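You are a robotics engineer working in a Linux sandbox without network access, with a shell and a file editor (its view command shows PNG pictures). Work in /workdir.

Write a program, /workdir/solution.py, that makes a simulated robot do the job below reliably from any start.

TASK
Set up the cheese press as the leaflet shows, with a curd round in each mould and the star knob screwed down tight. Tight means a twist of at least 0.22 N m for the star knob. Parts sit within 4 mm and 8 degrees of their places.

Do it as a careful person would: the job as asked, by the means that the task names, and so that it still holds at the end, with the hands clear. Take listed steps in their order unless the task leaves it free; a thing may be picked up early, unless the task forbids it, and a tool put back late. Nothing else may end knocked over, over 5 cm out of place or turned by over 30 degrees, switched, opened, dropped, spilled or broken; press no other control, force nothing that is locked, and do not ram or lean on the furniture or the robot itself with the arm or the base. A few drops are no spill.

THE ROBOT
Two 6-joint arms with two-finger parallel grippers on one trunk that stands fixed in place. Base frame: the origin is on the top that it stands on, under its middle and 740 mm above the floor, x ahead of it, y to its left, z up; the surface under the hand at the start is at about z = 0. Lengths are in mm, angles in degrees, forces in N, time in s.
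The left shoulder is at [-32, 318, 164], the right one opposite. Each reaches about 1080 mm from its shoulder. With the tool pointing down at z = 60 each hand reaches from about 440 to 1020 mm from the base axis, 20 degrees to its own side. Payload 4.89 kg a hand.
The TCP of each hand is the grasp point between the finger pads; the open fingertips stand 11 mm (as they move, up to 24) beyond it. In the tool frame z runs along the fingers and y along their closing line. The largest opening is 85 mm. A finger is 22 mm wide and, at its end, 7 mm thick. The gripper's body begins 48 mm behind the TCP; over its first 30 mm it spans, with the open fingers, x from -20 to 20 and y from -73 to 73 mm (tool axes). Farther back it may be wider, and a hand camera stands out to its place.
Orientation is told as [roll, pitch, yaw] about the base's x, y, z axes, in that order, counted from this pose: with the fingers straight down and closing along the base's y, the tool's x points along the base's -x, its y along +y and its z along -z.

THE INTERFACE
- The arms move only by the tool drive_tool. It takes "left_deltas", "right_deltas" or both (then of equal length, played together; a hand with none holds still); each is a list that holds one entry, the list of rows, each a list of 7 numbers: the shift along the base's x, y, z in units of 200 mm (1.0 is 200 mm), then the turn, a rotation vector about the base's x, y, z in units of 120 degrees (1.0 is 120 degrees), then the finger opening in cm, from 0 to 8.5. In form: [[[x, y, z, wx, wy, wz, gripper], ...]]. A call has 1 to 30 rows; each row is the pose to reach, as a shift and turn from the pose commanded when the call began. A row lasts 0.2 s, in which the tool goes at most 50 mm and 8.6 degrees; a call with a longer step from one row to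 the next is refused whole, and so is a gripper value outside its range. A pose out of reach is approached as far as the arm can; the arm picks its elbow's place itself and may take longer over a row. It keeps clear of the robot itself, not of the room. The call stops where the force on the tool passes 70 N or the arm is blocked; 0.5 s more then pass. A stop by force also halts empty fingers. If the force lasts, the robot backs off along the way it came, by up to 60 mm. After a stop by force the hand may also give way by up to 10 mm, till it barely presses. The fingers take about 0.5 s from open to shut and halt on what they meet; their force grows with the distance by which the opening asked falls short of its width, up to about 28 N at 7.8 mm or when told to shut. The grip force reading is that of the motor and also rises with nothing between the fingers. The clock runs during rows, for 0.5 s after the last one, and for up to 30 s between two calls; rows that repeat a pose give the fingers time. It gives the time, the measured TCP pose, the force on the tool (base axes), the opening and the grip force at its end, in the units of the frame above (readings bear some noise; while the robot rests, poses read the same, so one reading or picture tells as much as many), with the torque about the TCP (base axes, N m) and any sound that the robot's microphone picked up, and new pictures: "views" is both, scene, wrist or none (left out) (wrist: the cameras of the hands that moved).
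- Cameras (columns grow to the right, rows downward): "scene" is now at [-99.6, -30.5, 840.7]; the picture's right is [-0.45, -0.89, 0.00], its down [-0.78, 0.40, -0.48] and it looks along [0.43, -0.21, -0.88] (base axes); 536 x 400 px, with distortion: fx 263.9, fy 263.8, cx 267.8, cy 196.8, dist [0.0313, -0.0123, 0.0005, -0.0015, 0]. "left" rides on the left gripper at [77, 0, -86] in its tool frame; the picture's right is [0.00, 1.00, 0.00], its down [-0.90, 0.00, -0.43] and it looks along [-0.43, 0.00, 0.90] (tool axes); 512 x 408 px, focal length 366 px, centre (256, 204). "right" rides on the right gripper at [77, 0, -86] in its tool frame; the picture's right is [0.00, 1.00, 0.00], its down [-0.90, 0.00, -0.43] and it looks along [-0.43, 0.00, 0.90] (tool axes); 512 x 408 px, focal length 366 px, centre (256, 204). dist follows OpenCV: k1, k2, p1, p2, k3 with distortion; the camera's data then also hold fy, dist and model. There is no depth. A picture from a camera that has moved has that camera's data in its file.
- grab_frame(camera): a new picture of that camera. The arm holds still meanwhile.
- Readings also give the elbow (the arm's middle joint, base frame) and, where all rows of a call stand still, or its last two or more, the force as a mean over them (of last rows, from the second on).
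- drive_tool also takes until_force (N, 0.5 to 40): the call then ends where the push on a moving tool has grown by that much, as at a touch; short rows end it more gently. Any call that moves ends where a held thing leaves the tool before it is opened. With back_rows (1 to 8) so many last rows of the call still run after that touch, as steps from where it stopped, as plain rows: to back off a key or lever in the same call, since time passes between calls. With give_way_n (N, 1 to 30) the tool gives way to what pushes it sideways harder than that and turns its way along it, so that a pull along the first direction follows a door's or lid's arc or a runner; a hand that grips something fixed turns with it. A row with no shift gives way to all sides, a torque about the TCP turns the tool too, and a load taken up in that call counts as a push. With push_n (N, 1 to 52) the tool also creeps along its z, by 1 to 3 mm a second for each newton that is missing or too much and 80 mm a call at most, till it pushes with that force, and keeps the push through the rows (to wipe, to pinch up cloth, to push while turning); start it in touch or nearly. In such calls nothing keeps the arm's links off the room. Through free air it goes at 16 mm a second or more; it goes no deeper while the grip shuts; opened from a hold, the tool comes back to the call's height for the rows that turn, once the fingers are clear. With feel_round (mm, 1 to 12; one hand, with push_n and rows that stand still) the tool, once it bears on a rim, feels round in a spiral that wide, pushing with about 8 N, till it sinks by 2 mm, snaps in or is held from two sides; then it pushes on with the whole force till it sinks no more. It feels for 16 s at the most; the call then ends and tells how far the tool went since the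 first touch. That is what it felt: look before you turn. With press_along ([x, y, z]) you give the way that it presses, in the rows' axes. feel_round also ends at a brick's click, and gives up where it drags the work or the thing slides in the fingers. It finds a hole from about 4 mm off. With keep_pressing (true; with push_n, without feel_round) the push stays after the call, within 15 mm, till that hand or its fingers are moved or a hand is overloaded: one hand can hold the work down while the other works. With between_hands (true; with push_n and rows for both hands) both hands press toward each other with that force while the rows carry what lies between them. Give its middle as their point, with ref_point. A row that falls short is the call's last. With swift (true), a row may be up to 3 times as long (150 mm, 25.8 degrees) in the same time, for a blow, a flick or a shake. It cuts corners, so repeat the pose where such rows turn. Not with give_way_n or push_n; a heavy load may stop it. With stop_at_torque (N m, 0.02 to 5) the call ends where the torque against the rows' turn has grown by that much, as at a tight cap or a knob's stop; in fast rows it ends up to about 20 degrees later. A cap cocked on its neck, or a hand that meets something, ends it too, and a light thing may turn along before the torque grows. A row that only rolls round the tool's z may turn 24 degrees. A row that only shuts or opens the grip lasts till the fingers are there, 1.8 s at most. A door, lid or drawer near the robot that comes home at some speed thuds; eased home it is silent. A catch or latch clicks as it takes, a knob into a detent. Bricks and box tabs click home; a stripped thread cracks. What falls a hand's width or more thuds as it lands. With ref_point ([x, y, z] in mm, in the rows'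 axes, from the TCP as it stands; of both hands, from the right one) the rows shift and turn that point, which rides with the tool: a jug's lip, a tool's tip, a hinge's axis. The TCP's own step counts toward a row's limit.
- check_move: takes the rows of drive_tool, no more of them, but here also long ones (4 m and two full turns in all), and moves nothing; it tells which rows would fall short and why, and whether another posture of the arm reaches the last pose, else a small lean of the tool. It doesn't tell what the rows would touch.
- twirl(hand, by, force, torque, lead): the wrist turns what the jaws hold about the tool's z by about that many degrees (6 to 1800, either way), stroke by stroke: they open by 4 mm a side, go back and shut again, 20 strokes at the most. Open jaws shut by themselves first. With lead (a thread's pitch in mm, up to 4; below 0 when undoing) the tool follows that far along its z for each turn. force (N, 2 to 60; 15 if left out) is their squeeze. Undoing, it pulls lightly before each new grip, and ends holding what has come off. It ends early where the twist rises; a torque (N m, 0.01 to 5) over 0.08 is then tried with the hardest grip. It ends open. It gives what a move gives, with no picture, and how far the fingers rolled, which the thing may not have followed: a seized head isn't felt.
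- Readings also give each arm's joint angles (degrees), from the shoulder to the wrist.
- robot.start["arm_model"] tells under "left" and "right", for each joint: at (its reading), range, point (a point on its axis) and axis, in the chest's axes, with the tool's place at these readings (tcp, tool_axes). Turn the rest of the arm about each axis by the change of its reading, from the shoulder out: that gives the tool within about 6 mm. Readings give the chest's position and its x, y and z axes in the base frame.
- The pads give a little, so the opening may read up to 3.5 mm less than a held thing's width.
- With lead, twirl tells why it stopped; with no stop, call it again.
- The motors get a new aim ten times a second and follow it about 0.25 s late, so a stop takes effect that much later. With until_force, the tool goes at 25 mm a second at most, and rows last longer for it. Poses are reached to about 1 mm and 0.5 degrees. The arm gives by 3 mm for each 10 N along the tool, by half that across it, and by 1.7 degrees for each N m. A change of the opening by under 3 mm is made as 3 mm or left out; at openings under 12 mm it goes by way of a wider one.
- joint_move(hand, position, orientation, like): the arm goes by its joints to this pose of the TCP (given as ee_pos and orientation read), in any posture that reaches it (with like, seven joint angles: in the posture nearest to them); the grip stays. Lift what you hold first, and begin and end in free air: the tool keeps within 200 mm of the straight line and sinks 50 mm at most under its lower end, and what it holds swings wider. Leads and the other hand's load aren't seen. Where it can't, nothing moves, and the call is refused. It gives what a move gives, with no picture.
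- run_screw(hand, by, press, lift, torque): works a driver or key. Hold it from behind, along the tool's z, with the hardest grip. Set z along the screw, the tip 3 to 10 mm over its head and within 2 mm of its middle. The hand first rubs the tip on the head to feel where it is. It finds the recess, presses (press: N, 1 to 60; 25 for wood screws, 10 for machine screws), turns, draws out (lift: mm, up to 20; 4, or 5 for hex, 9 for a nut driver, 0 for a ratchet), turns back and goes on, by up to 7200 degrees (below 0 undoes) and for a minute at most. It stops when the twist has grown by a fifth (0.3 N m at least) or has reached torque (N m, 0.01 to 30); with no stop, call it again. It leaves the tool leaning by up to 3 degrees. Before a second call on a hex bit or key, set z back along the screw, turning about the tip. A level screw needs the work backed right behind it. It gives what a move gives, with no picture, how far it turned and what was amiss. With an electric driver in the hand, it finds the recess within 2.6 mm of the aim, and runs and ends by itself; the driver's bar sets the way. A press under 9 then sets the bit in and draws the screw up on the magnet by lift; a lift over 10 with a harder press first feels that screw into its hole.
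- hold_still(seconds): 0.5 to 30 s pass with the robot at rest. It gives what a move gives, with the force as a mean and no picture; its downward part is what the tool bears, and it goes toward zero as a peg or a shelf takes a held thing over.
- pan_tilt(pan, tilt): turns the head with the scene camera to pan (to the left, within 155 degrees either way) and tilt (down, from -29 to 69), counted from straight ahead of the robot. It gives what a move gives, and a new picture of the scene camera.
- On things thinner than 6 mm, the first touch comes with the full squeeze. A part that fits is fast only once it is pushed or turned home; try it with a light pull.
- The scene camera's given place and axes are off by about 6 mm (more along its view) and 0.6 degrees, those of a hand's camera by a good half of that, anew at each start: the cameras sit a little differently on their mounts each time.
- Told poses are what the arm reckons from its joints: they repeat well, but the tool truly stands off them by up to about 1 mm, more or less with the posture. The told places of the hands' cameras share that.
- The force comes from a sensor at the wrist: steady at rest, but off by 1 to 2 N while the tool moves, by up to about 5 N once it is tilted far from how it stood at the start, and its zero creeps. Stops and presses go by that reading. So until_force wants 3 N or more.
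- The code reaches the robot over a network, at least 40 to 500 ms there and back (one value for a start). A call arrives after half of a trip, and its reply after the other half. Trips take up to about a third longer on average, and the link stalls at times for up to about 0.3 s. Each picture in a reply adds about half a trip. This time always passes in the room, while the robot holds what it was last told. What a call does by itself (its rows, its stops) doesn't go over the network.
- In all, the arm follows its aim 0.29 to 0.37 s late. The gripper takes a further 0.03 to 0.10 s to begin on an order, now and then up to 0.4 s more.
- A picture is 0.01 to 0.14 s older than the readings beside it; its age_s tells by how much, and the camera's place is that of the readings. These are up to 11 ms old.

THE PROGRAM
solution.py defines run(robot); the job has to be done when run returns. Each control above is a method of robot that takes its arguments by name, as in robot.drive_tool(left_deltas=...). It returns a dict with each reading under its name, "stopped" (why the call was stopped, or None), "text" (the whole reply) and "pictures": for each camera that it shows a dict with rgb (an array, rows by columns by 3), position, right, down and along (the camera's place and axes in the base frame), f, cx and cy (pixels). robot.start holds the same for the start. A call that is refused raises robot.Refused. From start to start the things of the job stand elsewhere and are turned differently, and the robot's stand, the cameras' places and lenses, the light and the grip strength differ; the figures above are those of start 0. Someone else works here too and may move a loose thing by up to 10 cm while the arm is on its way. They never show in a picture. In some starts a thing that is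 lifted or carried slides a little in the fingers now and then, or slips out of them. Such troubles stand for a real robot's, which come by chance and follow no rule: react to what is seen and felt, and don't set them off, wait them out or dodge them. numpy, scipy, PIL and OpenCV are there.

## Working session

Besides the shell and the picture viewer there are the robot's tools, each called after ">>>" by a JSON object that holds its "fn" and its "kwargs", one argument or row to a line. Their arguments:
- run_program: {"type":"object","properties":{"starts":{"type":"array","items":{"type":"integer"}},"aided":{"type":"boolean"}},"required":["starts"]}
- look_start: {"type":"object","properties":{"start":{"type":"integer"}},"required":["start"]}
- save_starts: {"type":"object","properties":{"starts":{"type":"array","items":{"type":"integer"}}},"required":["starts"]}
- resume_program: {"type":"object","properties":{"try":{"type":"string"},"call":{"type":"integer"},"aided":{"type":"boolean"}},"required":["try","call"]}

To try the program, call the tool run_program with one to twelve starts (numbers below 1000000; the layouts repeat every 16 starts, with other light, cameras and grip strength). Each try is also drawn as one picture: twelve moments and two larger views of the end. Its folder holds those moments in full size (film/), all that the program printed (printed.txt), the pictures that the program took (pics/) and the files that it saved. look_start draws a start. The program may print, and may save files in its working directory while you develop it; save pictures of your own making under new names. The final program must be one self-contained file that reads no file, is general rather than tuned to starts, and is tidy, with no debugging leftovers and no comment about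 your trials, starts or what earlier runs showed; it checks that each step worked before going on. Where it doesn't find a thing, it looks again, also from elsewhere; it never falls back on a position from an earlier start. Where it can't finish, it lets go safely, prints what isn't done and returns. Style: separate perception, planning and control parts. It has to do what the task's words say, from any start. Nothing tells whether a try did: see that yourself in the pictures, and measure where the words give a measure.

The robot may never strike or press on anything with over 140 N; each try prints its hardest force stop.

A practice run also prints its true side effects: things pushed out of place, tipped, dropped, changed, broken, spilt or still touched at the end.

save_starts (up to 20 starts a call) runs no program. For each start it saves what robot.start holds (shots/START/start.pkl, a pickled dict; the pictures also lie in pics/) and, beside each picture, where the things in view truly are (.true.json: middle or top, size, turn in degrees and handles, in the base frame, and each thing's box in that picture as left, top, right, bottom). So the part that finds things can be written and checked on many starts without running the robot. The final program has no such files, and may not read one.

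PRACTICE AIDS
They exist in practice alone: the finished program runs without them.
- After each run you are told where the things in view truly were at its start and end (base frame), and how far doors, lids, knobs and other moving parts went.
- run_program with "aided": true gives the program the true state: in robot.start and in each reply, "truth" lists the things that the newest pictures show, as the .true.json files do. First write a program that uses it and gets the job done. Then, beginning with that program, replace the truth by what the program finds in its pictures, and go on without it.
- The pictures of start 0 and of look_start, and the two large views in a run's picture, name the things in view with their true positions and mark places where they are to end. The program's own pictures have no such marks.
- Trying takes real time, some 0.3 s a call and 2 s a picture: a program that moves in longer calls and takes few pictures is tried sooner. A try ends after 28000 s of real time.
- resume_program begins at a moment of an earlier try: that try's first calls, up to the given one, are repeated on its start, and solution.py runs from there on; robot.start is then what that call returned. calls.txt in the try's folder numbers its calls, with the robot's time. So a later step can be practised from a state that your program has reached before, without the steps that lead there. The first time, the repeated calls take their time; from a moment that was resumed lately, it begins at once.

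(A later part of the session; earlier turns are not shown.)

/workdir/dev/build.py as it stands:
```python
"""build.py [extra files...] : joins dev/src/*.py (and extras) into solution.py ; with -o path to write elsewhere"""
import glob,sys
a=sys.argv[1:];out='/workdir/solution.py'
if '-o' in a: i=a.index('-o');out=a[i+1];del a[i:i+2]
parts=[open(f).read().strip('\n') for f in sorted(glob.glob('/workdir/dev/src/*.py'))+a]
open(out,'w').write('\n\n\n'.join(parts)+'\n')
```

```bash
cd /workdir; ls; cd dev; ls; wc -l src/*; cat src/16_stock.py
```

```text
dev
pics
runs
shots
solution.py
start0
view
aid.py
aid_truth.py
build.py
cal10.pkl
cal15.pkl
cal8.pkl
cam.py
cy.py
data.py
e_orbit.py
e_survey.py
ed.py
fake.py
kin0.py
layouts.py
log.py
mkmid.py
mkresume.py
mktruth.py
mont.py
n.sh
ov.py
probe.py
show.py
snap.py
sol.py
solution_021.py
src
t1.py
t10.py
t11.py
t12.py
t13.py
t14.py
t15.py
t16.py
t17.py
t18.py
t19.py
t2.py
t20.py
t21.py
t21b.py
t22.py
t23.py
t24.py
t25.py
t26.py
t3.py
t4.py
t5.py
t6.py
t7.py
t8.py
t9.py
tmp.py
v.py
x.sh
xctl.py
xg.sh
xlib.py
    94 src/00_head.py
   176 src/05_shapes.py
   169 src/10_view.py
   131 src/12_fit.py
   201 src/14_search.py
   287 src/16_stock.py
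   129 src/20_kin.py
   172 src/25_room.py
    83 src/27_survey.py
   231 src/30_grasp.py
    45 src/32_press.py
   112 src/40_control.py
    69 src/45_moves.py
    85 src/50_scout.py
   275 src/55_handle.py
   132 src/60_job.py
  2391 total
# =============================================================================
# PERCEPTION: taking stock of the table and keeping track of things
# =============================================================================

INVENTORY = {  # how many there are and the least score to believe in one; large things come first
    "leaflet": (1, 0.3), "base": (1, 0.35), "pan": (1, 0.3), "board": (1, 0.3), "slate": (1, 0.28), "bar": (1, 0.35),
    "mould": (2, 0.35), "follower": (2, 0.25), "curd": (2, 0.25), "knob": (1, 0.19), "washer": (1, 0.25),
    "spring": (1, 0.12)}
MOUNT_SPREAD = np.array([4.0, 4.0, 4.0, 0.5, 0.5, 0.5])
COARSE_TO_FINE = (12, 9, 7, 5, 4, 3, 2, 2, 2)
GOOD_SHARE, SURE_SHARE = 0.45, 0.7
CLUTTER_HEIGHT = 120.0


class TableMap:
    """A grid over the table that tells where the views show it bare and where they show something on it."""
    PITCH = 10.0

    def __init__(self, room, views):
        steps = np.arange(-1300.0, 1301.0, self.PITCH)
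        self.cells = at_height(np.dstack(np.meshgrid(steps, steps)), 0.0)
        self.on_table = room.within_edges(self.cells).min(axis=-1) > 10
        self.views, self.shown = views, [self.where(view.shows) for view in views]
        self.bare = np.any([ndimage.binary_erosion(shown & self.where(view.bare), np.ones((3, 3)))
                            for view, shown in zip(views, self.shown)], axis=0)
        self.busy = np.any(self.shown, axis=0) & ~self.bare

    def where(self, test, among=None):
        result = (self.on_table if among is None else among).copy()
        result[result] = test(self.cells[result])
        return result

    def busy_region(self, spacing):
        busy = self.cells[self.busy][:, :2]
        if not len(busy):
            return busy
        cells = lattice(*(np.arange(low, high, spacing) for low, high in zip(busy.min(axis=0), busy.max(axis=0))))
        return cells[np.isfinite(cKDTree(busy).query(cells, distance_upper_bound=0.8 * self.PITCH)[0])]

    def open_cells(self):
        """A coarse choice of the cells that lie well within bare stretches."""
        return self.cells[::3, ::3][ndimage.binary_erosion(self.bare, iterations=4)[::3, ::3]][:, :2]

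    def clutter(self, things):
        """Heaps of points round whatever stands there that is none of the things. Wide ones are taken to be tall."""
        strange = np.zeros_like(self.busy)
        for view, shown in zip(self.views, self.shown):
            left = shown & self.busy
            for thing in things:
                left &= ~self.where(lambda cells: hidden(view.pose[:3, 3], cells, thing.pose, SHAPES[thing.kind], 12.0), left)
            strange |= left
        labels, count = ndimage.label(ndimage.binary_opening(strange, np.ones((4, 4))))
        heaps = []
        for label in range(1, count + 1):
            patch = self.cells[labels == label][:, :2]
            height = np.clip(1.3 * np.ptp(patch, axis=0).max(), CLUTTER_HEIGHT, LEAFLET_RIDGE[2])
            heaps.append(np.vstack([at_height(patch, z) for z in np.linspace(15, height, 7)]))
        return heaps


def resting_spread(thing, others):
    """How far a thing at rest may be from its pose. Across the edge of another thing it may lean."""
    tilt = tilt_of(thing.pose)
    step = min(15.0, tilt / 2, abs(tilt - LYING_TILT.get(thing.kind, 0.0)) / 2)
    for other in others if thing.kind in STEPS else ():
        if other is not thing and other.kind != "leaflet":
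            foot = SHAPES[other.kind][0]
            gaps = plan_distance(moved(inverse(other.pose), thing.points()), foot)
            if gaps.min() < (1 if other.kind in SUPPORTS else -1) and gaps.max() > 0:
                step = max(step, 6.0, min(other.pose[2, 3] + foot[6], 24.0))
    rise, lean = max(0.4, step / 3), max(0.05, step)
    if is_lying(thing):
        return np.array([rise, 4.0, 4.0, max(6.0, lean), lean, 0.01])
    return np.array([4.0, 4.0, rise, lean, lean, 4.0 * (thing.kind in SYMMETRY) + 0.01])


def in_line_with(thing, pose, eye):
    """A thing with the axes and height of another pose, where it seems to be at the same place from an eye."""
    middle, sight = Thing(thing.kind, pose).middle, eye - thing.middle
    return Thing(thing.kind, shift(*(thing.middle - middle + sight / sight[2] * (middle - thing.middle)[2])) @ pose)


def tumbled(thing, eye):
    """A round thing with its axis in all directions."""
    return [in_line_with(thing, grounded(thing.kind, turn(z=yaw) @ turn(y=tilt)), eye)
            for tilt in range(30, 91 if thing.kind in REVERSIBLE else 181, 30)
            for yaw in np.linspace(0, 360, max(1, round(12 * np.sin(np.radians(tilt)))), endpoint=False)]


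def propped_up(thing, others, eye):
    """A thing as it would lie on the low things under it or near by."""
    pose, points = standing(*thing.pose[:2, 3], 0.0, yaw_of(thing.pose)), SKINS[thing.kind]
    sole = points[points[:, 2] < 1.5] * (1, 1, 0)
    heights = np.zeros(len(sole))
    for other in others:
        for slab in SHAPES[other.kind] if other.kind != "leaflet" else ():
            top = other.pose[2, 3] + slab[6]
            if top < 60:
                under = plan_distance(moved(inverse(other.pose) @ pose, sole), slab) < 3
                heights[under] = np.maximum(heights[under], top)
    slope_x, slope_y, z = linprog(UP, -(sole + UP), -heights, bounds=(None, None)).x
    return in_line_with(thing, pose @ shift(z=z) @ turn(*np.degrees(np.arctan([slope_y, -slope_x]))), eye)


def wire_image(view, place):
    """An image that is near one where thin bright lines lie side by side, as a spring's wires do at a place."""
    size = 2 * round(3 * view.lens.focal / np.linalg.norm(view.pose[:3, 3] - place)) + 1
    kernel = cv2.getStructuringElement(cv2.MORPH_ELLIPSE, (size, size))
    lines = cv2.morphologyEx(view.colours[..., 0] + view.colours[..., 2], cv2.MORPH_TOPHAT, kernel) ** 2
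    return cv2.morphologyEx(lines / (lines + 0.25 ** 2), cv2.MORPH_CLOSE, kernel)


def wire_patch(spring, views, others, height):
    """Points round a spring at a height above the ground that the views show, and which of them show wires."""
    points = top_face(np.array(disc(45, 0, height)), 1.0) + on_ground(spring.middle[None, :2], others)
    seen = np.array([view.shows(points) for view in views])
    wires = [sample(wire_image(view, spring.middle), view.pixels(points)) for view in views]
    return points[seen.any(axis=0)], ((wires * seen).sum(axis=0) > 0.65 * seen.sum(axis=0))[seen.any(axis=0)]


def centre_on_wires(spring, views, others):
    """Moves a lying spring onto the patch of wires near it, as its many edges are no safe guide."""
    rest = ATTITUDES["spring"][1].rest
    points, wires = wire_patch(spring, views, others, rest[2, 3])
    for _ in range(4):
        patch = points[wires & (np.linalg.norm(points - spring.middle, axis=1) < 20), :2]
        if len(patch) > 180:
            x, y = np.linalg.eigh(np.cov(patch.T))[1][:, 1]
            spring.pose = standing(*on_ground(patch.mean(axis=0)[None], others)[0], np.degrees(np.arctan2(y, x))) @ rest


def wire_share(spring, view, others):
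    """How well a spring's outline and the patch of wires in a view cover each other."""
    points, wires = wire_patch(spring, [view], others, 0.0)
    covered = hidden(view.pose[:3, 3], points, spring.pose, SHAPES["spring"], -0.7)
    return (covered & wires).sum() / ((covered | wires).sum() + 1)


def settle(thing, views, others):
    """Fits a thing at rest to views, without letting it sink into the table. Gives the share of its edges found."""
    spread = resting_spread(thing, others)
    share = fit([thing], [spread], views, others, COARSE_TO_FINE)[0]
    if spread[2] > 1:
        thing.pose = shift(z=max(0.0, -thing.points()[:, 2].min())) @ thing.pose
        share = fit([thing], [np.minimum(spread, (4, 4, 0.6, 2, 2, 4))], views, others, COARSE_TO_FINE[3:])[0]
    if thing.kind == "spring":
        if is_lying(thing):
            centre_on_wires(thing, views, others)
        share = (share + max(wire_share(thing, view, others) for view in views)) / 2
    return share


def calibrate(views, things):
    """Fits the things and one camera's place on its hand together. Gives that place."""
    sharp = [thing for thing in things if thing.kind not in ("leaflet", "spring") and not is_lying(thing)]
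    if sharp:
        fit(sharp, [resting_spread(thing, things) for thing in sharp], views, things, COARSE_TO_FINE, MOUNT_SPREAD)
    return views[0].mount


def take_stock(room, views, overviews=()):
    """Adds to the room the things that it lacks and that the views show."""
    table = TableMap(room, views)
    for kind, (count, least) in INVENTORY.items():
        if len(room.all(kind)) < count:
            chosen = [*views, *(overviews if kind == "leaflet" else ())]
            found = search(kind, chosen, table.busy_region(spacing_for(kind)), room.things, count)
            found = [(score * room.trust(thing), thing) for score, thing in found]
            for score, thing in sorted(found, key=lambda pair: -pair[0]):
                gaps = [np.linalg.norm(thing.middle - other.middle) for other in room.all(kind)]
                if score > least and len(gaps) < count and min(gaps, default=np.inf) > elbow_room(kind):
                    room.add(aligned(thing, chosen) if kind == "leaflet" else thing)
    return table


def square_round(thing, half):
    return lattice(*[np.arange(-half, half + 0.1, spacing_for(thing.kind))] * 2) + thing.middle[:2]


def locate(thing, views, things, reach=130.0):
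    """Fits a thing to the views, at its last place or else at likely ones near it. Tells whether it was found."""
    others = [other for other in things if other is not thing]

    def fitted(guess, bonus=0.0):
        share = settle(guess, views, others)
        return share + bonus, share, guess

    def best():
        return max(results, key=lambda result: result[0])

    results, eye = [fitted(Thing(thing.kind, thing.pose))], np.mean([view.pose[:3, 3] for view in views], axis=0)
    if best()[1] < SURE_SHARE or is_lying(thing):
        found = search(thing.kind, views, square_round(thing, reach), others)[:4]
        results += [fitted(guess, score / 2) for score, guess in found if score > 0.8 * INVENTORY[thing.kind][1]]
    merit, share, guess = best()
    if share < SURE_SHARE and thing.kind in LYING_TILT and thing.kind != "spring":
        tries = sorted(map(fitted, tumbled(guess, eye)), key=lambda result: -result[0])
        tries = [fitted(tried, merit - share - 0.08) for _, _, tried in tries[:4]]
        results += [result for result in tries if result[1] > SURE_SHARE - 0.1]
    for _ in range(2):
        merit, share, guess = best()
        if share < SURE_SHARE + 0.08 and thing.kind in STEPS and not is_lying(guess):
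            propped = propped_up(guess, others, eye)
            if np.abs(propped.points() - guess.points()).max() > 2:
                results.append(fitted(propped, merit - share - 0.03))
    _, share, guess = best()
    note("locate", thing.kind, [np.round(result[:2], 2).tolist() for result in results])
    if share > GOOD_SHARE:
        thing.pose = nearest_twin(guess, thing.pose)
    return share > GOOD_SHARE


def is_still_there(thing, view, things):
    """Whether a close view shows a thing at its pose."""
    probe, others = Thing(thing.kind, thing.pose), [other for other in things if other is not thing]
    share = fit([probe], [resting_spread(probe, others)], [view], others, (8, 6, 4, 3, 3, 3))[0]
    if thing.kind == "spring" and is_lying(thing):
        centre_on_wires(probe, [view], others)
    note("down", round(share, 2), (probe.middle - thing.middle))
    return share > 0.35 and np.linalg.norm(probe.middle - thing.middle) < 5


def colour_share(thing, view, others):
    """How much of a thing's top has the right colour in a view."""
    points = moved(thing.pose, np.vstack([top_face(slab, 2.0, 2.0) for slab in SHAPES[thing.kind]]) + 0.3 * UP)
    seen = view.shows(points)
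    for other in [thing, *others]:
        seen &= ~hidden(view.pose[:3, 3], points, other.pose, SHAPES[other.kind])
    return colour_likeness(sample(view.colours, view.pixels(points[seen])), thing.kind).sum() / (seen.sum() + 10)


def seated_part(kind, seat, views, things):
    """The part that the views show on a seat, or None. Within a mould, edges are unsure and the colour decides."""
    parts = [Thing(kind, seat @ turn(z=yaw)) for yaw in (range(0, 60, 10) if kind == "knob" else (0,))]
    shares = [fit([part], [upright_spread(kind, 2.0, 0.7, 0.5)], views, things, COARSE_TO_FINE[2:])[0] for part in parts]
    part, share = parts[np.argmax(shares)], max(shares)
    note("placed", len(views), round(share, 2), (part.pose - seat)[:3, 3], turn_between(seat, part.pose), [round(float(colour_share(part, view, things)), 2) for view in views])
    if kind in ("curd", "follower"):
        present = share > 0.35 and max(colour_share(part, view, things) for view in views) > 0.5
    else:
        present = share > 0.55
    if not present or np.linalg.norm((part.pose - seat)[:3, 3]) > 4.5:
        return None
    return Thing(kind, standing(*part.pose[:2, 3], seat[2, 3], yaw_of(part.pose)))


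def nearest_twin(thing, pose):
    """Of the poses in which a thing looks the same, the one nearest to a given pose. If it lies, its y is level."""
    own = thing.pose
    if thing.kind in REVERSIBLE and own[:3, 2] @ (UP + 0.2 * pose[:3, 2]) < 0:
        own = own @ end_for_end(thing.kind)
    if is_lying(Thing(thing.kind, own)):
        return own @ turn(z=np.degrees(np.arctan2(-own[2, 1], -own[2, 0])))
    yaw = yaw_of(inverse(own) @ pose)
    return own @ turn(z=yaw - (wrapped(yaw, SYMMETRY[thing.kind]) if thing.kind in SYMMETRY else 0))


def upright_spread(kind, aside, along, lean):
    """How far a thing may be off: across its axis, along it, and in its lean and its turn."""
    return np.array([aside, aside, along, lean, lean, 2.0 * (kind in SYMMETRY) + 0.01])


def place_in_hand(load, view):
    """Fits a held thing to its hand's view. Gives the share of its edges found, and its pose in tool axes.

    It is taken to have slid only where that fits clearly better.
    """
    squashed = view.tool @ np.diag([1, (view.opening + 0.5) / 48 if load.kind == "curd" else 1, 1, 1])

    firm, loose = upright_spread(load.kind, 2.0, 0.1, 0.1), upright_spread(load.kind, 2.0, 2.5, 3.0)
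    loose[3:5] *= 0.1 + 0.9 * np.abs(load.pose[1, :2])  # it can only swing about the closing line

    def fitted(guess, spread, handicap, reaches=COARSE_TO_FINE):
        thing = Thing(load.kind, squashed @ guess)
        return fit([thing], [spread], [view], (), reaches)[0] - handicap, inverse(squashed) @ thing.pose

    results = [fitted(load.pose, spread, handicap, reaches) for reaches in (COARSE_TO_FINE[3:], COARSE_TO_FINE)
               for spread, handicap in ((firm, 0.0), (loose, 0.2 if load.kind == "spring" else 0.1))]
    pinch = shift(z=finger_reach(view.opening) - 6)
    for enough, handicap, slides in ((0.55, 0.15, lattice([0, 5, 10], [0, -8, 8, -18, 18])[1:]),
                                     (0.35, 0.25, lattice([0, 4], np.r_[-83:-25:7, 27:85:7]))):
        if max(share for share, _ in results) < enough:
            results += [fitted(pinch @ turn(y=swing) @ inverse(pinch) @ load.pose @ shift(z=-sunk), loose, handicap)
                        for sunk, swing in slides]
    share, pose = max(results, key=lambda result: result[0])
    note("held", [round(float(r[0]), 2) for r in results[:4]], len(results), round(share, 2), (pose - load.pose)[:3, 3], turn_between(load.pose, pose), view.opening)
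    return share, pose
```

```bash
cd /workdir/dev; cat src/40_control.py src/45_moves.py src/50_scout.py
```

```text
# =============================================================================
# CONTROL
# =============================================================================

class Arms:
    """Moves the two arms and keeps their latest readings."""

    def __init__(self, robot):
        self.robot, self.reading = robot, robot.start
        self.opening, self.shortfalls = dict.fromkeys(HANDS, WIDE_OPEN), 0
        self.optics = {camera: Optics(picture, self.pose(camera) if camera in HANDS else np.eye(4))
                       for camera, picture in robot.start["pictures"].items()}

    def call(self, control, **arguments):
        try:
            self.reading = {**self.reading, "stopped": None, **getattr(self.robot, control)(**arguments)}
        except self.robot.Refused as refusal:
            raise Trouble(f"{control} was refused: {refusal}") from refusal
        return self.reading

    def pose(self, hand):
        pose = shift(*self.reading[hand + "_ee_pos"])
        pose[:3, :3] = Rotation.from_euler("xyz", self.reading[hand + "_orientation"], degrees=True).as_matrix()
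        return pose @ pointing_down()

    def joints(self, hand):
        return np.delete(np.array(self.reading[hand + "_joint angles"], float), 2)

    def width(self, hand):
        return self.reading[hand + "_grip_width"]

    def squeeze(self, hand):
        return self.reading[hand + "_grasp_force"]

    def drive(self, hand, poses, **options):
        """One call that takes the tool through poses. Tells why it was stopped, if it was."""
        start = self.pose(hand)
        rows = np.column_stack([(poses[:, :3, 3] - start[:3, 3]) / 200, turn_between(start, poses) / 120,
                                np.full(len(poses), self.opening[hand] / 10)])
        return self.call("drive_tool", **{hand + "_deltas": [rows.tolist()]}, **options)["stopped"]

    def play(self, hand, poses):
        """Takes the tool through any number of poses, and checks that it got there."""
        while len(poses):
            swings = np.linalg.norm(turn_between(np.concatenate([[self.pose(hand)], poses[:-1]]), poses), axis=1)
            count = min(30, np.searchsorted(np.cumsum(swings), 165.0))
            stopped = self.drive(hand, poses[:count])
            if stopped:
                raise Trouble(f"the {hand} arm was stopped: {stopped}")
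            self.check_arrival(hand, poses[count - 1])
            poses = poses[count:]

    def check_arrival(self, hand, wanted):
        reached = self.pose(hand)
        if np.linalg.norm((reached - wanted)[:3, 3]) > 4 or np.linalg.norm(turn_between(reached, wanted)) > 2.5:
            self.shortfalls += 1
            raise FellShort(f"the {hand} arm fell short")

    def line(self, hand, pose, step=45.0):
        self.play(hand, steps_between(self.pose(hand), pose, step))

    def feel(self, hand, pose, force, step=5.0):
        """Goes slowly towards a pose until the hand is pushed with a force. Tells how far off it then is."""
        poses = steps_between(self.pose(hand), pose, step)
        for first in range(0, len(poses), 30):
            if self.drive(hand, poses[first:first + 30], until_force=force):
                return np.linalg.norm((self.pose(hand) - pose)[:3, 3])
        self.check_arrival(hand, pose)
        return 0.0

    def feel_round(self, hand, radius, force=8.0):
        """Feels in a spiral for the hole that the load bears beside, and pushes it down into it."""
        self.drive(hand, self.pose(hand)[None], feel_round=radius, push_n=force, press_along=[0, 0, -1])

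    def follow(self, hand, postures):
        """Goes through postures in straight joint moves."""
        legs = [np.linspace(one, other, int(joint_distance(one, other) / 2) + 2)
                for one, other in zip(postures, postures[1:])]
        tools = tool_poses(hand, np.vstack(legs))
        rows = np.maximum(np.linalg.norm(np.diff(tools[:, :3, 3], axis=0), axis=1) / 42,
                          np.linalg.norm(turn_between(tools[:-1], tools[1:]), axis=1) / 7.4).cumsum()
        eased = np.concatenate([[0.4], np.arange(1.1, rows[-1] - 0.4), [rows[-1] - 0.4]]).clip(0, rows[-1])
        self.play(hand, tools[np.append(np.searchsorted(rows, np.sort(eased)) + 1, -1)])

    def grip(self, hand, opening, rows=1):
        """Sets the fingers' opening. Tells why the call was stopped, if it was."""
        self.opening[hand] = float(np.clip(opening, 0, WIDE_OPEN))
        return self.drive(hand, np.array([self.pose(hand)] * rows))

    def twirl(self, hand, angle, torque, lead):
        """Turns what is between the fingers, and ends with them open. Tells why it stopped early, if it did."""
        stopped = self.call("twirl", hand=hand, by=angle, force=25, torque=torque, lead=lead)["stopped"]
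        self.opening[hand] = self.width(hand)
        return stopped

    def surroundings(self, hand):
        """What of the robot may stand in a camera's view."""
        links = [some(arm_capsules(arm, self.joints(arm)), slice(0, 5 if arm == hand else None)) for arm in HANDS]
        return [(ones[0], others[0], radii) for ones, others, radii in links]

    def view(self, camera):
        """The view in the latest reply."""
        hand = {"tool": self.pose(camera), "opening": self.width(camera)} if camera in HANDS else {}
        return self.optics[camera].view(self.reading["pictures"][camera], capsules=self.surroundings(camera), **hand)

    def look(self, hand):
        self.call("grab_frame", camera=hand)
        return self.view(hand)

    def look_round(self, pan, tilt):
        self.call("pan_tilt", pan=pan, tilt=tilt)
        return self.view("scene")
def densely(postures, step=80.0):
    """Postures all along the straight joint moves through some postures."""
    return np.vstack([np.linspace(one, other, int(joint_distance(one, other) / step) + 2)
                      for one, other in zip(postures, postures[1:])])


def busy_postures(hand):
    """Postures all over the middle of the table, where both arms work."""
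    joints = joint_angles(hand, np.array([shift(x, y, 200) @ pointing_down(yaw)
                                          for x, y, yaw in lattice([300, 600], [-200, 0, 200], [-60, 60])]))
    return joints[np.isfinite(joints).all(axis=1)]


class Mover:
    """Takes the arms about the room, and each one out of the other's way."""

    def __init__(self, arms, room):
        self.arms, self.room = arms, room
        self.load = dict.fromkeys(HANDS)

    def space(self, hand, without=()):
        return Space(self.room, hand, without, self.arms.joints(OTHER[hand]))

    def route(self, space, goal, caution=0.0):
        hand = space.hand
        return space.route(self.arms.joints(hand), goal, self.arms.opening[hand], self.load[hand], caution)

    def go(self, hand, goal):
        """Takes an arm to a posture, round the other arm as that stands."""
        for caution in (0.0, 12.0, 24.0):
            if joint_distance(self.arms.joints(hand), goal) < 2:
                return
            try:
                return self.arms.follow(hand, self.route(self.space(hand), goal, caution))
            except FellShort:
                note("fell short", hand, self.arms.joints(hand), self.arms.joints(OTHER[hand]), goal)
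        raise FellShort(f"the {hand} arm did not get through")

    def travel(self, hand, goal):
        """Takes an arm to a posture, with the other arm folded away first if it is in the way."""
        self.make_room(hand, densely(self.route(Space(self.room, hand), goal)))
        self.go(hand, goal)

    def lift_clear(self, hand):
        """Raises a hand well above the press, or as far towards that as there is room."""
        pose = self.arms.pose(hand)
        joints = joint_angles(hand, np.array([shift(z=z) @ pose for z in (100, 60, 30)]))
        free = joints[self.space(hand).travel_margins(joints, self.arms.opening[hand]) > 5]
        if pose[2, 3] < POST_TOP + 140 and len(free):
            self.go(hand, free[0])

    def make_room(self, hand, postures):
        """Folds the other arm away if it stands too near to postures of this one; after shortfalls, farther."""
        other, wanted = OTHER[hand], arm_capsules(hand, postures, WIDE_OPEN, self.load[hand])
        now = self.arms.joints(other)
        gap, enough = arm_gaps(other, now[None], wanted)[0], min(44 + 8 * self.arms.shortfalls, 76)
        if gap > enough:
            return
        rests = folded(np.arange(-160.0, 161.0, 16.0), [np.clip(now[5], -120, 120)])
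        rests = rests[self.space(other).travel_margins(rests, self.arms.opening[other], self.load[other]) > 5]
        gaps = arm_gaps(other, rests, wanted)
        merits = 25 * gaps.clip(None, enough + 4) + 3 * gaps.clip(None, 90) + arm_gaps(other, rests, arm_capsules(hand, busy_postures(hand))).clip(None, 120)
        order = np.argsort(joint_distance(rests, now) / 40 + 3 * (rests[:, 0] - 10).clip(0) - merits)
        for rest in rests[order][gaps[order] > gap + 10][:3]:
            try:
                note("rest", other, rest, round(gap))
                return self.go(other, rest)
            except Trouble as trouble:
                print(f"A rest was left out: {trouble}.")
class Scout:
    """Looks the table over with the cameras and fills the room with what it finds."""

    def __init__(self, arms, mover):
        self.arms, self.mover, self.room = arms, mover, mover.room

    def view_from(self, hand, posture):
        """A list of the view from a posture; it is empty if the arm cannot get there."""
        try:
            self.mover.go(hand, posture)
        except Trouble as trouble:
            print(f"A viewpoint was left out: {trouble}.")
            return []
        return [self.arms.look(hand)]

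    def tour(self, hand, survey, least_gain):
        """One hand's pictures from high up."""
        views = []
        self.mover.make_room(hand, busy_postures(hand))
        survey.prepare(hand, self.arms.joints(OTHER[hand]))
        while (posture := survey.next_posture(self.arms.joints(hand), least_gain)) is not None:
            for view in self.view_from(hand, posture):
                survey.note(view)
                views.append(view)
        return views

    def lacking(self):
        return [kind for kind, (count, _) in INVENTORY.items()
                if kind not in SUPPORTS and len(self.room.all(kind)) < count]

    def survey(self, overviews):
        """Looks, and looks again from elsewhere, until nothing is lacking. Then maps the rest of the table."""
        survey, views = Survey(self.room, self.arms.optics), {hand: [] for hand in HANDS}
        for view in overviews:
            survey.note(view, worth=0.0)
        for least_gain in (7.0, 1.2, 0.4):
            for hand in HANDS:
                views[hand] += self.tour(hand, survey, least_gain)
            table = take_stock(self.room, views["left"] + views["right"], overviews)
            for hand in filter(views.get, HANDS):
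                self.arms.optics[hand].mount = calibrate(views[hand], self.room.things)
            if not self.lacking():
                break
            survey.need = np.maximum(survey.need, 0.03)
        self.room.clutter, self.room.bare_cells = table.clutter(self.room.things), table.open_cells()
        if self.room.all("leaflet"):
            self.room.travel_height = LOW_TRAVEL

    def views_from(self, hand, postures):
        """The views from some postures, taken in turn from the nearer end."""
        if len(postures):
            self.mover.make_room(hand, densely(np.vstack([self.arms.joints(hand), postures])))
        order = -1 if self.arms.joints(hand)[5] > 0 else 1
        return [view for posture in postures[::order] for view in self.view_from(hand, posture)]

    def calibrate(self, hand):
        """Finds exactly where a hand's camera sits, from views all round a large thing."""
        views = self.views_from(hand, calibration_postures(Space(self.room, hand), self.room.things))
        if len(views) > 2:
            self.arms.optics[hand].mount = calibrate(views, self.room.things)

    def close_views(self, thing):
        """Up to three views of a thing from near by, taken with the hand that gets round it best."""
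        rounds = {hand: postures_round(Space(self.room, hand), thing) for hand in HANDS}
        hand = max(HANDS, key=lambda hand: len(rounds[hand]))
        return self.views_from(hand, thinned(rounds[hand], 3))

    def find(self, place, first_hand):
        """Looks for what is lacking, first near a place and then all over the table."""
        survey, views = Survey(self.room, self.arms.optics), []
        distances = np.linalg.norm((survey.cells - place)[:, :2], axis=1)
        for radius in (150.0, 400.0, np.inf):
            survey.need = np.where(distances < radius, np.maximum(survey.need * bool(views), 0.3), 0.0)
            for hand in (first_hand, OTHER[first_hand]):
                more = self.tour(hand, survey, 1.5)
                views += more
                if more:
                    count = len(self.room.things)
                    take_stock(self.room, views)
                    for thing in self.room.things[count:]:
                        locate(thing, views, self.room.things, reach=20.0)
                    note("find", radius, hand, len(views), self.lacking())
                if not self.lacking():
                    return
        self.room.mistakes.clear()
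```

```bash
cd /workdir/dev; cat src/55_handle.py src/60_job.py
```

```text
CURD_SQUEEZE = (0.4, 3.2)


class Handler:
    """Takes things, keeps an eye on them in the fingers and sets them down."""

    def __init__(self, arms, mover, planner):
        self.arms, self.mover, self.room, self.planner = arms, mover, mover.room, planner
        self.way_back, self.source = dict.fromkeys(HANDS), dict.fromkeys(HANDS)
        self.last_loss = None

    def held(self, hand):
        load = self.mover.load[hand]
        return Thing(load.kind, self.arms.pose(hand) @ load.pose)

    def go_in(self, hand, hover):
        """Goes to where a straight way down begins, and keeps that place to come back to."""
        self.arms.line(hand, hover)
        self.way_back[hand] = hover[:3, 3]

    def come_out(self, hand):
        """Goes back along the straight way, if the hand is on one, as far as the arm reaches."""
        if self.way_back[hand] is not None:
            pose = self.arms.pose(hand)
            with suppress(FellShort):
                self.arms.line(hand, shift(*(self.way_back[hand] - pose[:3, 3])) @ pose, 18.0)
            self.way_back[hand] = None

    def forget(self, hand, thing):
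        """Notes that a thing has to be looked for."""
        self.last_loss = thing.middle, hand
        if thing in self.room.things:
            self.room.things.remove(thing)
            self.room.mistakes.append(thing)

    def reach(self, plan):
        """Brings the fingers down at a thing. Gives their pose on it, or None if the plan no longer fits."""
        arms, hand, thing = self.arms, plan.hand, plan.thing
        arms.opening[hand] = plan.pick.opening
        self.mover.travel(hand, plan.pick.joints[-1])
        grasp, planned = inverse(thing.pose) @ plan.pick.end, thing.points()
        if not locate(thing, [arms.look(hand)], self.room.things):
            self.forget(hand, thing)
            raise Trouble(f"the {thing.kind} is not where it was seen")
        change = np.linalg.norm(thing.points() - planned, axis=1).max()
        note("hover", thing.kind, round(change, 1), thing.pose[:3, 3], round(tilt_of(thing.pose), 1))
        if change > np.clip(plan.pick.gap - 1.5, 2.0, 6.0):
            return None
        self.go_in(hand, shift(*plan.pick.out) @ thing.pose @ grasp)
        if arms.feel(hand, thing.pose @ grasp, 5.0) > 2.0:
            raise Trouble(f"the hand was stopped on its way to the {thing.kind}")
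        return grasp

    def push(self, plan):
        """Pushes a thing gently along the table with the fingers shut."""
        hand, stroke = plan.hand, plan.pick.push
        self.mover.make_room(hand, plan.pick.joints)
        if self.reach(plan) is None:
            return
        left = self.arms.feel(hand, shift(*stroke) @ self.arms.pose(hand), 8.0)
        gone = unit(stroke) * max(0.0, np.linalg.norm(stroke) - left - RUN_UP)
        plan.thing.pose, self.way_back[hand] = shift(*gone) @ plan.thing.pose, self.way_back[hand] + gone
        self.come_out(hand)
        if left > 10:
            raise Trouble(f"the {plan.thing.kind} did not slide")

    def take(self, plan):
        """Grips a thing. Tells if it did, rather than finding that the plan no longer fits."""
        arms, hand, thing = self.arms, plan.hand, plan.thing
        self.mover.make_room(hand, np.vstack([plan.pick.joints, plan.place.joints]))
        grasp = self.reach(plan)
        if grasp is None:
            return False
        if not is_still_there(thing, arms.look(hand), self.room.things):
            raise Trouble(f"the {thing.kind} is not between the fingers")
        in_hand = inverse(arms.pose(hand)) @ thing.pose @ grasp @ inverse(plan.grasp.pose)
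        self.close_on(hand, thing.kind)
        if not self.feels(hand, thing.kind):
            width = arms.width(hand)
            arms.grip(hand, plan.pick.opening)
            raise Trouble(f"the fingers closed to {width:.0f} mm on the {thing.kind}")
        self.room.things.remove(thing)
        self.source[hand] = plan.pick.joints[-1], plan.pick.out, arms.pose(hand)
        self.mover.load[hand] = Thing(thing.kind, shift(y=(inverse(plan.grasp.pose) - in_hand)[1, 3]) @ in_hand)
        return True

    def close_on(self, hand, kind):
        """Closes the fingers on a thing. A curd is squeezed in the smallest steps, until the grip is light and steady."""
        arms, hold = self.arms, GRIPS[kind].hold
        for spare in (9.0, 6.0, 3.0, 0.0) if kind == "curd" else (0.0,):
            arms.grip(hand, hold + spare)
        for _ in range(4 if kind == "curd" else 0):
            if not arms.grip(hand, hold, rows=3) and CURD_SQUEEZE[0] < arms.squeeze(hand) < CURD_SQUEEZE[1]:
                return

    def feels(self, hand, kind):
        """Whether the fingers' width and force are those of a grip on a kind."""
        rule, width = GRIPS[kind], self.arms.width(hand)
        if kind == "curd":
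            return width < rule.width and self.arms.squeeze(hand) > CURD_SQUEEZE[0]
        return max(1.2, rule.width - 4.5) < width < rule.width + 3

    def check_load(self, hand):
        """Measures how the load sits in the fingers, and gives the view. A load that is gone is forgotten."""
        load, view = self.mover.load[hand], self.arms.look(hand)
        (share, pose), felt = place_in_hand(load, view), self.feels(hand, load.kind)
        if share < 0.25 or not (felt or load.kind == "curd"):
            if felt:
                self.put_back(hand)
            self.forget(hand, self.let_go(hand))
            raise Trouble(f"the {load.kind} has slipped {'in' if felt else 'out of'} the fingers")
        load.pose = pose
        if self.way_back[hand] is None and self.held(hand).points()[:, 2].min() < LOW_TRAVEL - 10:
            self.mover.lift_clear(hand)
        return view

    def put_back(self, hand):
        """Takes a load whose place in the fingers is unknown back to where it came from, and eases it down."""
        posture, out, end = self.source[hand]
        self.come_out(hand)
        self.mover.travel(hand, posture)
        self.go_in(hand, shift(*out) @ end)
        self.arms.feel(hand, end, 4.0)

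    def way_to(self, hand, goal):
        """The straight way down to a goal for the load as it sits now, or None."""
        return self.planner.place(Space(self.room, hand), self.mover.load[hand], goal, self.arms.joints(hand))

    def let_go(self, hand):
        """Opens the fingers and gives the thing that was held."""
        thing = self.held(hand)
        self.arms.grip(hand, max(GRIPS[thing.kind].release, self.arms.opening[hand]))
        self.mover.load[hand] = None
        return thing

    def set_down(self, hand, goals):
        """Sets the load down at the first of some goals on the table that it can be taken to."""
        arms, load = self.arms, self.mover.load[hand]
        way = next(filter(None, (self.way_to(hand, goal) for goal in goals)), None)
        if way is None:
            raise Trouble(f"there is no room to set the {load.kind} down")
        pose = way.end @ load.pose
        with self.planner.trying(hand, way):
            self.mover.travel(hand, way.joints[-1])
            self.check_load(hand)
            end = pose @ inverse(load.pose)
            self.go_in(hand, shift(*way.out) @ end)
            if arms.feel(hand, shift(*10 * unit(way.out)) @ end, 4.0) > 2.0:
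                raise Trouble(f"something is in the way of the {load.kind}")
            arms.feel(hand, shift(z=-2.0) @ end, 3.0, 1.5)
        self.room.add(come_to_rest(self.let_go(hand).kind, pose))
        self.come_out(hand)

    def free(self, hand):
        """Gets a hand out into free air, and sets down on the table whatever it holds."""
        self.come_out(hand)
        load = self.mover.load[hand]
        if load:
            self.check_load(hand)
            self.set_down(hand, self.planner.rests(load, [hand]))


TIGHT = 0.35
THREAD_LEAD = 1.5


class Fitter:
    """Puts held parts into the press."""

    def __init__(self, handler, scout, press):
        self.handler, self.scout, self.press = handler, scout, press
        self.arms, self.mover, self.room = handler.arms, handler.mover, handler.room

    def find_guides(self, hand, guides, view):
        """Measures where the things are that the load has to fit."""
        others, before = self.room.things + [self.handler.held(hand)], [guide.pose for guide in guides]
        spreads = [upright_spread(guide.kind, 3.0, 0.5, 0.05) for guide in guides]
        shares = fit(guides, spreads, [view], others, COARSE_TO_FINE)
        note("guides", np.round(shares, 2).tolist(), [(guide.pose - pose)[:3, 3] for guide, pose in zip(guides, before)])
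        for guide, share, pose in zip(guides, shares, before):
            guide.pose = guide.pose if share > GOOD_SHARE else pose
        if shares[0] <= GOOD_SHARE:
            self.press.in_doubt = True
            raise Trouble(f"the {guides[0].kind} is not as it was")

    def insert(self, hand, side):
        """Takes the load to the press, lowers it onto its seat and lets go."""
        handler, press, load = self.handler, self.press, self.mover.load[hand]
        guides, way = press.guides(load.kind, side), handler.way_to(hand, press.goal(load.kind, side))
        if way is None or load.kind == "knob" and way.end[2, 2] > -0.995:
            raise Trouble(f"the {load.kind} sits badly in the fingers")
        twin = turn(z=yaw_of(inverse(press.seat(load.kind, side)) @ way.end @ load.pose))
        with handler.planner.trying(hand, way):
            self.mover.make_room(hand, way.joints)
            hover = shift(*way.out) @ way.end
            self.mover.travel(hand, viewing_posture(self.mover.space(hand), hover, load, guides, self.arms.optics[hand]))
            self.find_guides(hand, guides, handler.check_load(hand))
            self.seat_load(hand, press.seat(load.kind, side) @ twin, way.out[2])
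        if load.kind == "knob":
            self.tighten(hand)
        handler.let_go(hand)
        handler.come_out(hand)

    def seat_load(self, hand, seat, rise):
        """Brings the load down onto a seat from so high above where it is let go, slowly where it may catch."""
        arms, load = self.arms, self.mover.load[hand]
        entry = ENTRY_HEIGHT.get(load.kind, POST_TOP) - SEAT_HEIGHT[load.kind]
        last = RELEASE_ABOVE_SEAT.get(load.kind, 0.0)

        def above(height):
            return shift(z=height) @ seat @ inverse(load.pose)

        self.handler.go_in(hand, above(last + rise))
        if arms.feel(hand, above(entry + 10), 5.0) > 2.0:
            raise Trouble(f"something is in the way of the {load.kind}")
        self.handler.check_load(hand)
        arms.line(hand, above(entry + 5))
        self.lower(hand, seat, max(entry - 9, last), 1.5)
        if entry - 9 > last + 10:
            self.lower(hand, seat, last + 10, 5.0)
        self.lower(hand, seat, last, 1.5, overshoot=0.0 if load.kind == "curd" else 2.0)

    def lower(self, hand, seat, height, step, overshoot=0.0):
        """Lowers the load straight down to a height above its seat, feeling round where it catches."""
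        def still_to_go():
            return self.handler.held(hand).points()[:, 2].min() - seat[2, 3] - height

        kind = self.mover.load[hand].kind
        near_enough = 5.0 if kind in ("pan", "curd") else 3.0
        for attempts_left in (2, 1, 0):
            if still_to_go() + overshoot > 0.5:
                self.arms.feel(hand, shift(z=-still_to_go() - overshoot) @ self.arms.pose(hand), 3.0 + step, step)
            note("lowered", height, round(still_to_go(), 1))
            if still_to_go() > near_enough:
                self.handler.check_load(hand)
            if still_to_go() < near_enough:
                return
            if kind == "curd" or not attempts_left:
                raise Trouble(f"the {kind} does not go in")
            self.arms.feel_round(hand, 4.0)

    def tighten(self, hand):
        """Screws the knob down until the twist has twice risen to what is tight."""
        arms, post, stops = self.arms, self.press.base.pose[:2, 3], 0
        for angle in (360, *[1800] * 8):
            stopped = arms.twirl(hand, angle, TIGHT, THREAD_LEAD)
            stops = stops + 1 if stopped and "torque asked" in stopped else 0
            if stops == 2:
                return
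            pose = arms.pose(hand)
            arms.line(hand, shift(*post, pose[2, 3]) @ pointing_down(yaw_of(pose) + 180))
        raise Trouble("the knob does not get tight")

    def confirm(self, hand, kind, side):
        """Looks, if need be twice, whether a part that was let go over the press sits in its place, and enters it."""
        seat, things = self.press.seat(kind, side), self.room.things
        if np.linalg.norm((self.arms.pose(hand) - seat)[:2, 3]) > 130:
            return False
        part = seated_part(kind, seat, [self.arms.look(hand)], things)
        if part is None and (views := self.scout.close_views(Thing(kind, seat))):
            part = seated_part(kind, seat, views, things)
        if part:
            self.room.add(part)
            self.press.parts[kind, side] = part
        return part is not None

    def find_press(self):
        """Finds the base again, and moves the parts on it along with it."""
        base, before = self.press.base, self.press.base.pose
        views = self.scout.close_views(base)
        if not views or not locate(base, views, [base]):
            raise Trouble("the press base was not found again")
        for part in self.press.parts.values():
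            part.pose = base.pose @ inverse(before) @ part.pose
        self.press.in_doubt = False
# =============================================================================
# THE JOB
# =============================================================================

ATTEMPTS = 14


class Job:
    """Sets up the press, step by step."""

    def __init__(self, robot):
        self.arms, self.press = Arms(robot), Press()
        self.room = self.mover = self.planner = self.scout = self.handler = self.fitter = None

    def prepare(self):
        """Finds the table and everything on it, and where the hands' cameras sit."""
        overviews = [self.arms.view("scene")]
        for hand in HANDS:
            pose = self.arms.pose(hand)
            self.arms.line(hand, shift(z=max(0.0, 340 - pose[2, 3])) @ pose)
        overviews += [self.arms.look_round(pan, 55) for pan in (-60, 55)]
        self.equip(Room(find_table(overviews)))
        self.scout.survey(overviews)
        if not self.room.all("base"):
            raise Trouble("the press base was not found")
        for hand in HANDS[::-1]:
            self.scout.calibrate(hand)
        self.press.base = self.room.all("base")[0]

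    def equip(self, room):
        self.room, self.mover, self.planner = room, Mover(self.arms, room), Planner(room)
        self.scout, self.handler = Scout(self.arms, self.mover), Handler(self.arms, self.mover, self.planner)
        self.fitter = Fitter(self.handler, self.scout, self.press)

    def loose(self, kind):
        """The parts of a kind that lie on the table. What has gone missing is looked for first."""
        def known():
            return [thing for thing in self.room.all(kind) if thing not in self.press.parts.values()]

        if self.handler.last_loss or not known():
            place, hand = self.handler.last_loss or (self.press.base.middle, HANDS[0])
            self.handler.last_loss = None
            self.scout.find(place, hand)
        if not known():
            raise Trouble(f"the {kind} was not found")
        return known()

    def plan(self, kind):
        """The best plan to take a part to the press, or else to a handier place. Failing both, takes a closer look."""
        parts, postures = self.loose(kind), {hand: self.arms.joints(hand) for hand in HANDS}
        tasks = [(part, self.press.goal(kind, side)) for part in parts for side in self.press.sides(kind)]
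        plans = []
        for way in (self.planner.direct, self.planner.staged, self.planner.pushed):
            if all(plan.merit < POOR_MERIT for plan in plans):
                plans += [plan for part, goal in tasks if (plan := way(part, goal, postures))]
        if plans:
            return max(plans, key=lambda plan: plan.merit)
        for part in parts:
            views = self.scout.close_views(part)
            if not views or not locate(part, views, self.room.things):
                self.handler.forget(HANDS[0], part)
        raise Trouble(f"no hand can take the {kind} as it was seen")

    def deliver(self, plan):
        """Takes a gripped part to its goal. Tells whether it then sits in the press."""
        handler, hand, kind, side = self.handler, plan.hand, plan.thing.kind, plan.goal.side
        for _ in range(3):
            with reporting():
                handler.come_out(hand)
                handler.check_load(hand)
                if side is None:
                    handler.set_down(hand, [plan.goal])
                    return False
                self.fitter.insert(hand, side)
            if not self.mover.load[hand] or self.press.in_doubt:
                break
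        if self.mover.load[hand] or side is None:
            return False
        handler.come_out(hand)
        place = self.arms.pose(hand)[:3, 3]
        seated = self.fitter.confirm(hand, kind, side)
        handler.last_loss = None if seated else (place, hand)
        return seated

    def step(self, kind):
        """Fits one part of a kind."""
        for _ in range(ATTEMPTS):
            with reporting():
                for hand in HANDS:
                    self.handler.free(hand)
                if self.press.in_doubt:
                    self.fitter.find_press()
                plan = self.plan(kind)
                note("plan", kind, plan.hand, *((plan.grasp.tilt, plan.goal.side) if plan.goal else ("push", plan.pick.push)), round(plan.pick.gap), round(plan.merit))
                with self.planner.trying(plan.hand, plan.pick):
                    taken = self.handler.take(plan) if plan.goal else self.handler.push(plan)
                if taken and self.deliver(plan):
                    return
        raise Trouble(f"the {kind} could not be fitted")

    def do(self):
        self.prepare()
        for kind in STEPS[len(self.press.parts):]:
            self.step(kind)

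    def withdraw(self):
        """Sets down whatever is still held, and raises the hands clear of the work."""
        for hand in HANDS if self.handler else ():
            for _ in range(3):
                with reporting():
                    self.handler.free(hand)
                    self.mover.lift_clear(hand)
                    break


@contextmanager
def reporting():
    """Prints any trouble that comes up, and carries on."""
    try:
        yield
    except Trouble as trouble:
        print(f"Setback: {trouble}.")


def run(robot):
    job = Job(robot)
    try:
        job.do()
        print("The press is set up and its knob is tight.")
    except Exception as trouble:  # whatever went wrong, the hands have to let go safely
        print(f"Stopped: {trouble}. Not done: {', '.join(STEPS[len(job.press.parts):])}.")
    job.withdraw()
```

```bash
cd /workdir/dev; export OMP_NUM_THREADS=1 OPENBLAS_NUM_THREADS=1; cat t25.py; python3 build.py -o sol.py; ls ../runs | tail -30; timeout 550 python3 t25.py 037_start37 041_start40 041_start46 041_start34 041_start41 2>&1 | cut -c1-220
```

```text
"""t25.py : lying spring fits per logged view"""
import sol as S,numpy as np,data,sys,glob,snap
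from sol import *
np.set_printoptions(precision=1,suppress=True,linewidth=200)
last=[];S.note=lambda *a:last.append(a)
for run in sys.argv[1:]:
  def keep(l):
    T=[Thing(k,p) for k,p in l['things'] if k=='spring']
    return l['tag'] in('reach','take','view_from') and T and T[0].middle[2]<60 and np.linalg.norm(np.array(l['reading'][list(l['picture'])[0]+'_ee_pos'])-T[0].middle)<150
  for v in data.load(S,f'/workdir/runs/{run}/log.pkl',keep)[:16]:
    T=[Thing(k,p) for k,p in v.log['things']];t=[t for t in T if t.kind=='spring'][0];m=t.middle
    if not v.shows(m[None])[0]: continue
    if v.tag=='take': ok=is_still_there(t,v,T);print(run,v.log['n'],'take',ok,last[-1]);continue
    ok=locate(t,[v],T);print(run,v.log['n'],v.tag,ok,m,'->',t.middle,round(np.degrees(np.arctan2(t.pose[1,2],t.pose[0,2]))%180),round(tilt_of(t.pose)),[r[1] for r in last[-1][2]])
026_start9
027_start9
028_start9
029_start8
030_start9
031_start7
032_start27
033_start9
034_start27
035_start27
036_start9
037_start32
037_start33
037_start35
037_start36
037_start37
037_start38
037_start39
037_start42
038_start33
039_start35
040_start38
041_start34
041_start40
041_start41
041_start43
041_start44
041_start45
041_start46
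041_start47
037_start37 287 reach True [320.  -92.5  14.5] -> [317.9 -93.9  14.5] 96 0 [0.47, 0.48, 0.44, 0.41, 0.33]
037_start37 290 take True ('down', np.float64(0.64), array([-0.5,  0.5,  0. ]))
041_start40 288 reach True [362.5 -87.5  14.5] -> [356.6 -85.1  14.4] 137 0 [0.32, 0.55, 0.25, 0.26, 0.2]
041_start40 290 reach True [356.6 -85.1  14.4] -> [357.3 -85.3  14.4] 3 0 [0.48, 0.48, 0.47, 0.26, 0.25]
041_start40 293 take True ('down', np.float64(0.75), array([-0.1,  0.3, -0.1]))
041_start46 250 reach True [ 287.5 -357.5    9.7] -> [ 276.2 -360.3    9.7] 17 90 [0.59, 0.6, 0.61, 0.5, 0.34]
041_start46 252 view_from True [ 282.8 -360.     9.6] -> [ 275.5 -361.3    9.7] 178 90 [0.74, 0.72, 0.67, 0.3, 0.42]
041_start46 254 view_from True [ 282.8 -360.     9.6] -> [ 276.4 -361.5    9.7] 4 90 [0.73, 0.68, 0.61, 0.24, 0.37]
041_start46 259 reach True [ 284.5 -364.4    9.3] -> [ 278.7 -361.3    9.7] 0 90 [0.58, 0.65, 0.43, 0.5, 0.66]
041_start46 262 reach True [ 279.2 -359.2    9.7] -> [ 278.5 -363.3    9.7] 179 90 [0.61, 0.64, 0.57, 0.34, 0.27]
041_start46 268 view_from True [ 286.5 -364.3    4.9] -> [ 276.2 -361.5    9.7] 2 90 [0.68, 0.73, 0.69, 0.2, 0.41]
041_start46 270 view_from True [ 286.5 -364.3    4.9] -> [ 275.4 -361.     9.7] 178 90 [0.77, 0.64, 0.69, 0.46, 0.36]
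041_start46 272 view_from True [ 284.  -362.5    5.1] -> [ 275.7 -361.2    9.7] 178 90 [0.77, 0.75, 0.68, 0.41, 0.35]
041_start46 274 view_from True [ 284.  -362.5    5.1] -> [ 276.2 -361.4    9.7] 4 90 [0.71, 0.73, 0.66, 0.3, 0.4]
041_start46 282 view_from True [ 284.2 -359.2    7.9] -> [ 276.1 -361.4    9.7] 1 90 [0.73, 0.73, 0.65, 0.43, 0.31]
041_start46 284 view_from True [ 284.2 -359.2    7.9] -> [ 275.7 -361.2    9.7] 179 90 [0.73, 0.72, 0.72, 0.45, 0.33]
041_start46 286 view_from True [ 284.  -362.5    3. ] -> [ 275.5 -361.1    9.7] 176 90 [0.75, 0.78, 0.71, 0.43, 0.34]
041_start46 288 view_from True [ 284.  -362.5    3. ] -> [ 276.1 -361.4    9.7] 2 90 [0.72, 0.7, 0.66, 0.39, 0.34]
041_start46 296 view_from True [ 284.1 -359.4    7.2] -> [ 276.3 -361.7    9.7] 2 90 [0.72, 0.74, 0.65, 0.39, 0.31]
041_start46 298 view_from True [ 284.1 -359.4    7.2] -> [ 275.5 -361.3    9.7] 178 90 [0.77, 0.77, 0.72, 0.38, 0.34]
041_start34 245 reach True [ 430.  -397.5   14.5] -> [ 433.4 -396.2   14.4] 14 0 [0.57, 0.57, 0.39, 0.25, 0.43]
041_start34 248 take True ('down', np.float64(0.72), array([ 0.4, -0.4, -0.2]))
041_start41 293 reach True [ 380.  -550.    14.5] -> [ 378.4 -550.1   14.5] 158 0 [0.7, 0.74, 0.56, 0.32, 0.26]
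041_start41 296 take True ('down', np.float64(0.67), array([-0.3, -0.3, -0.5]))
```

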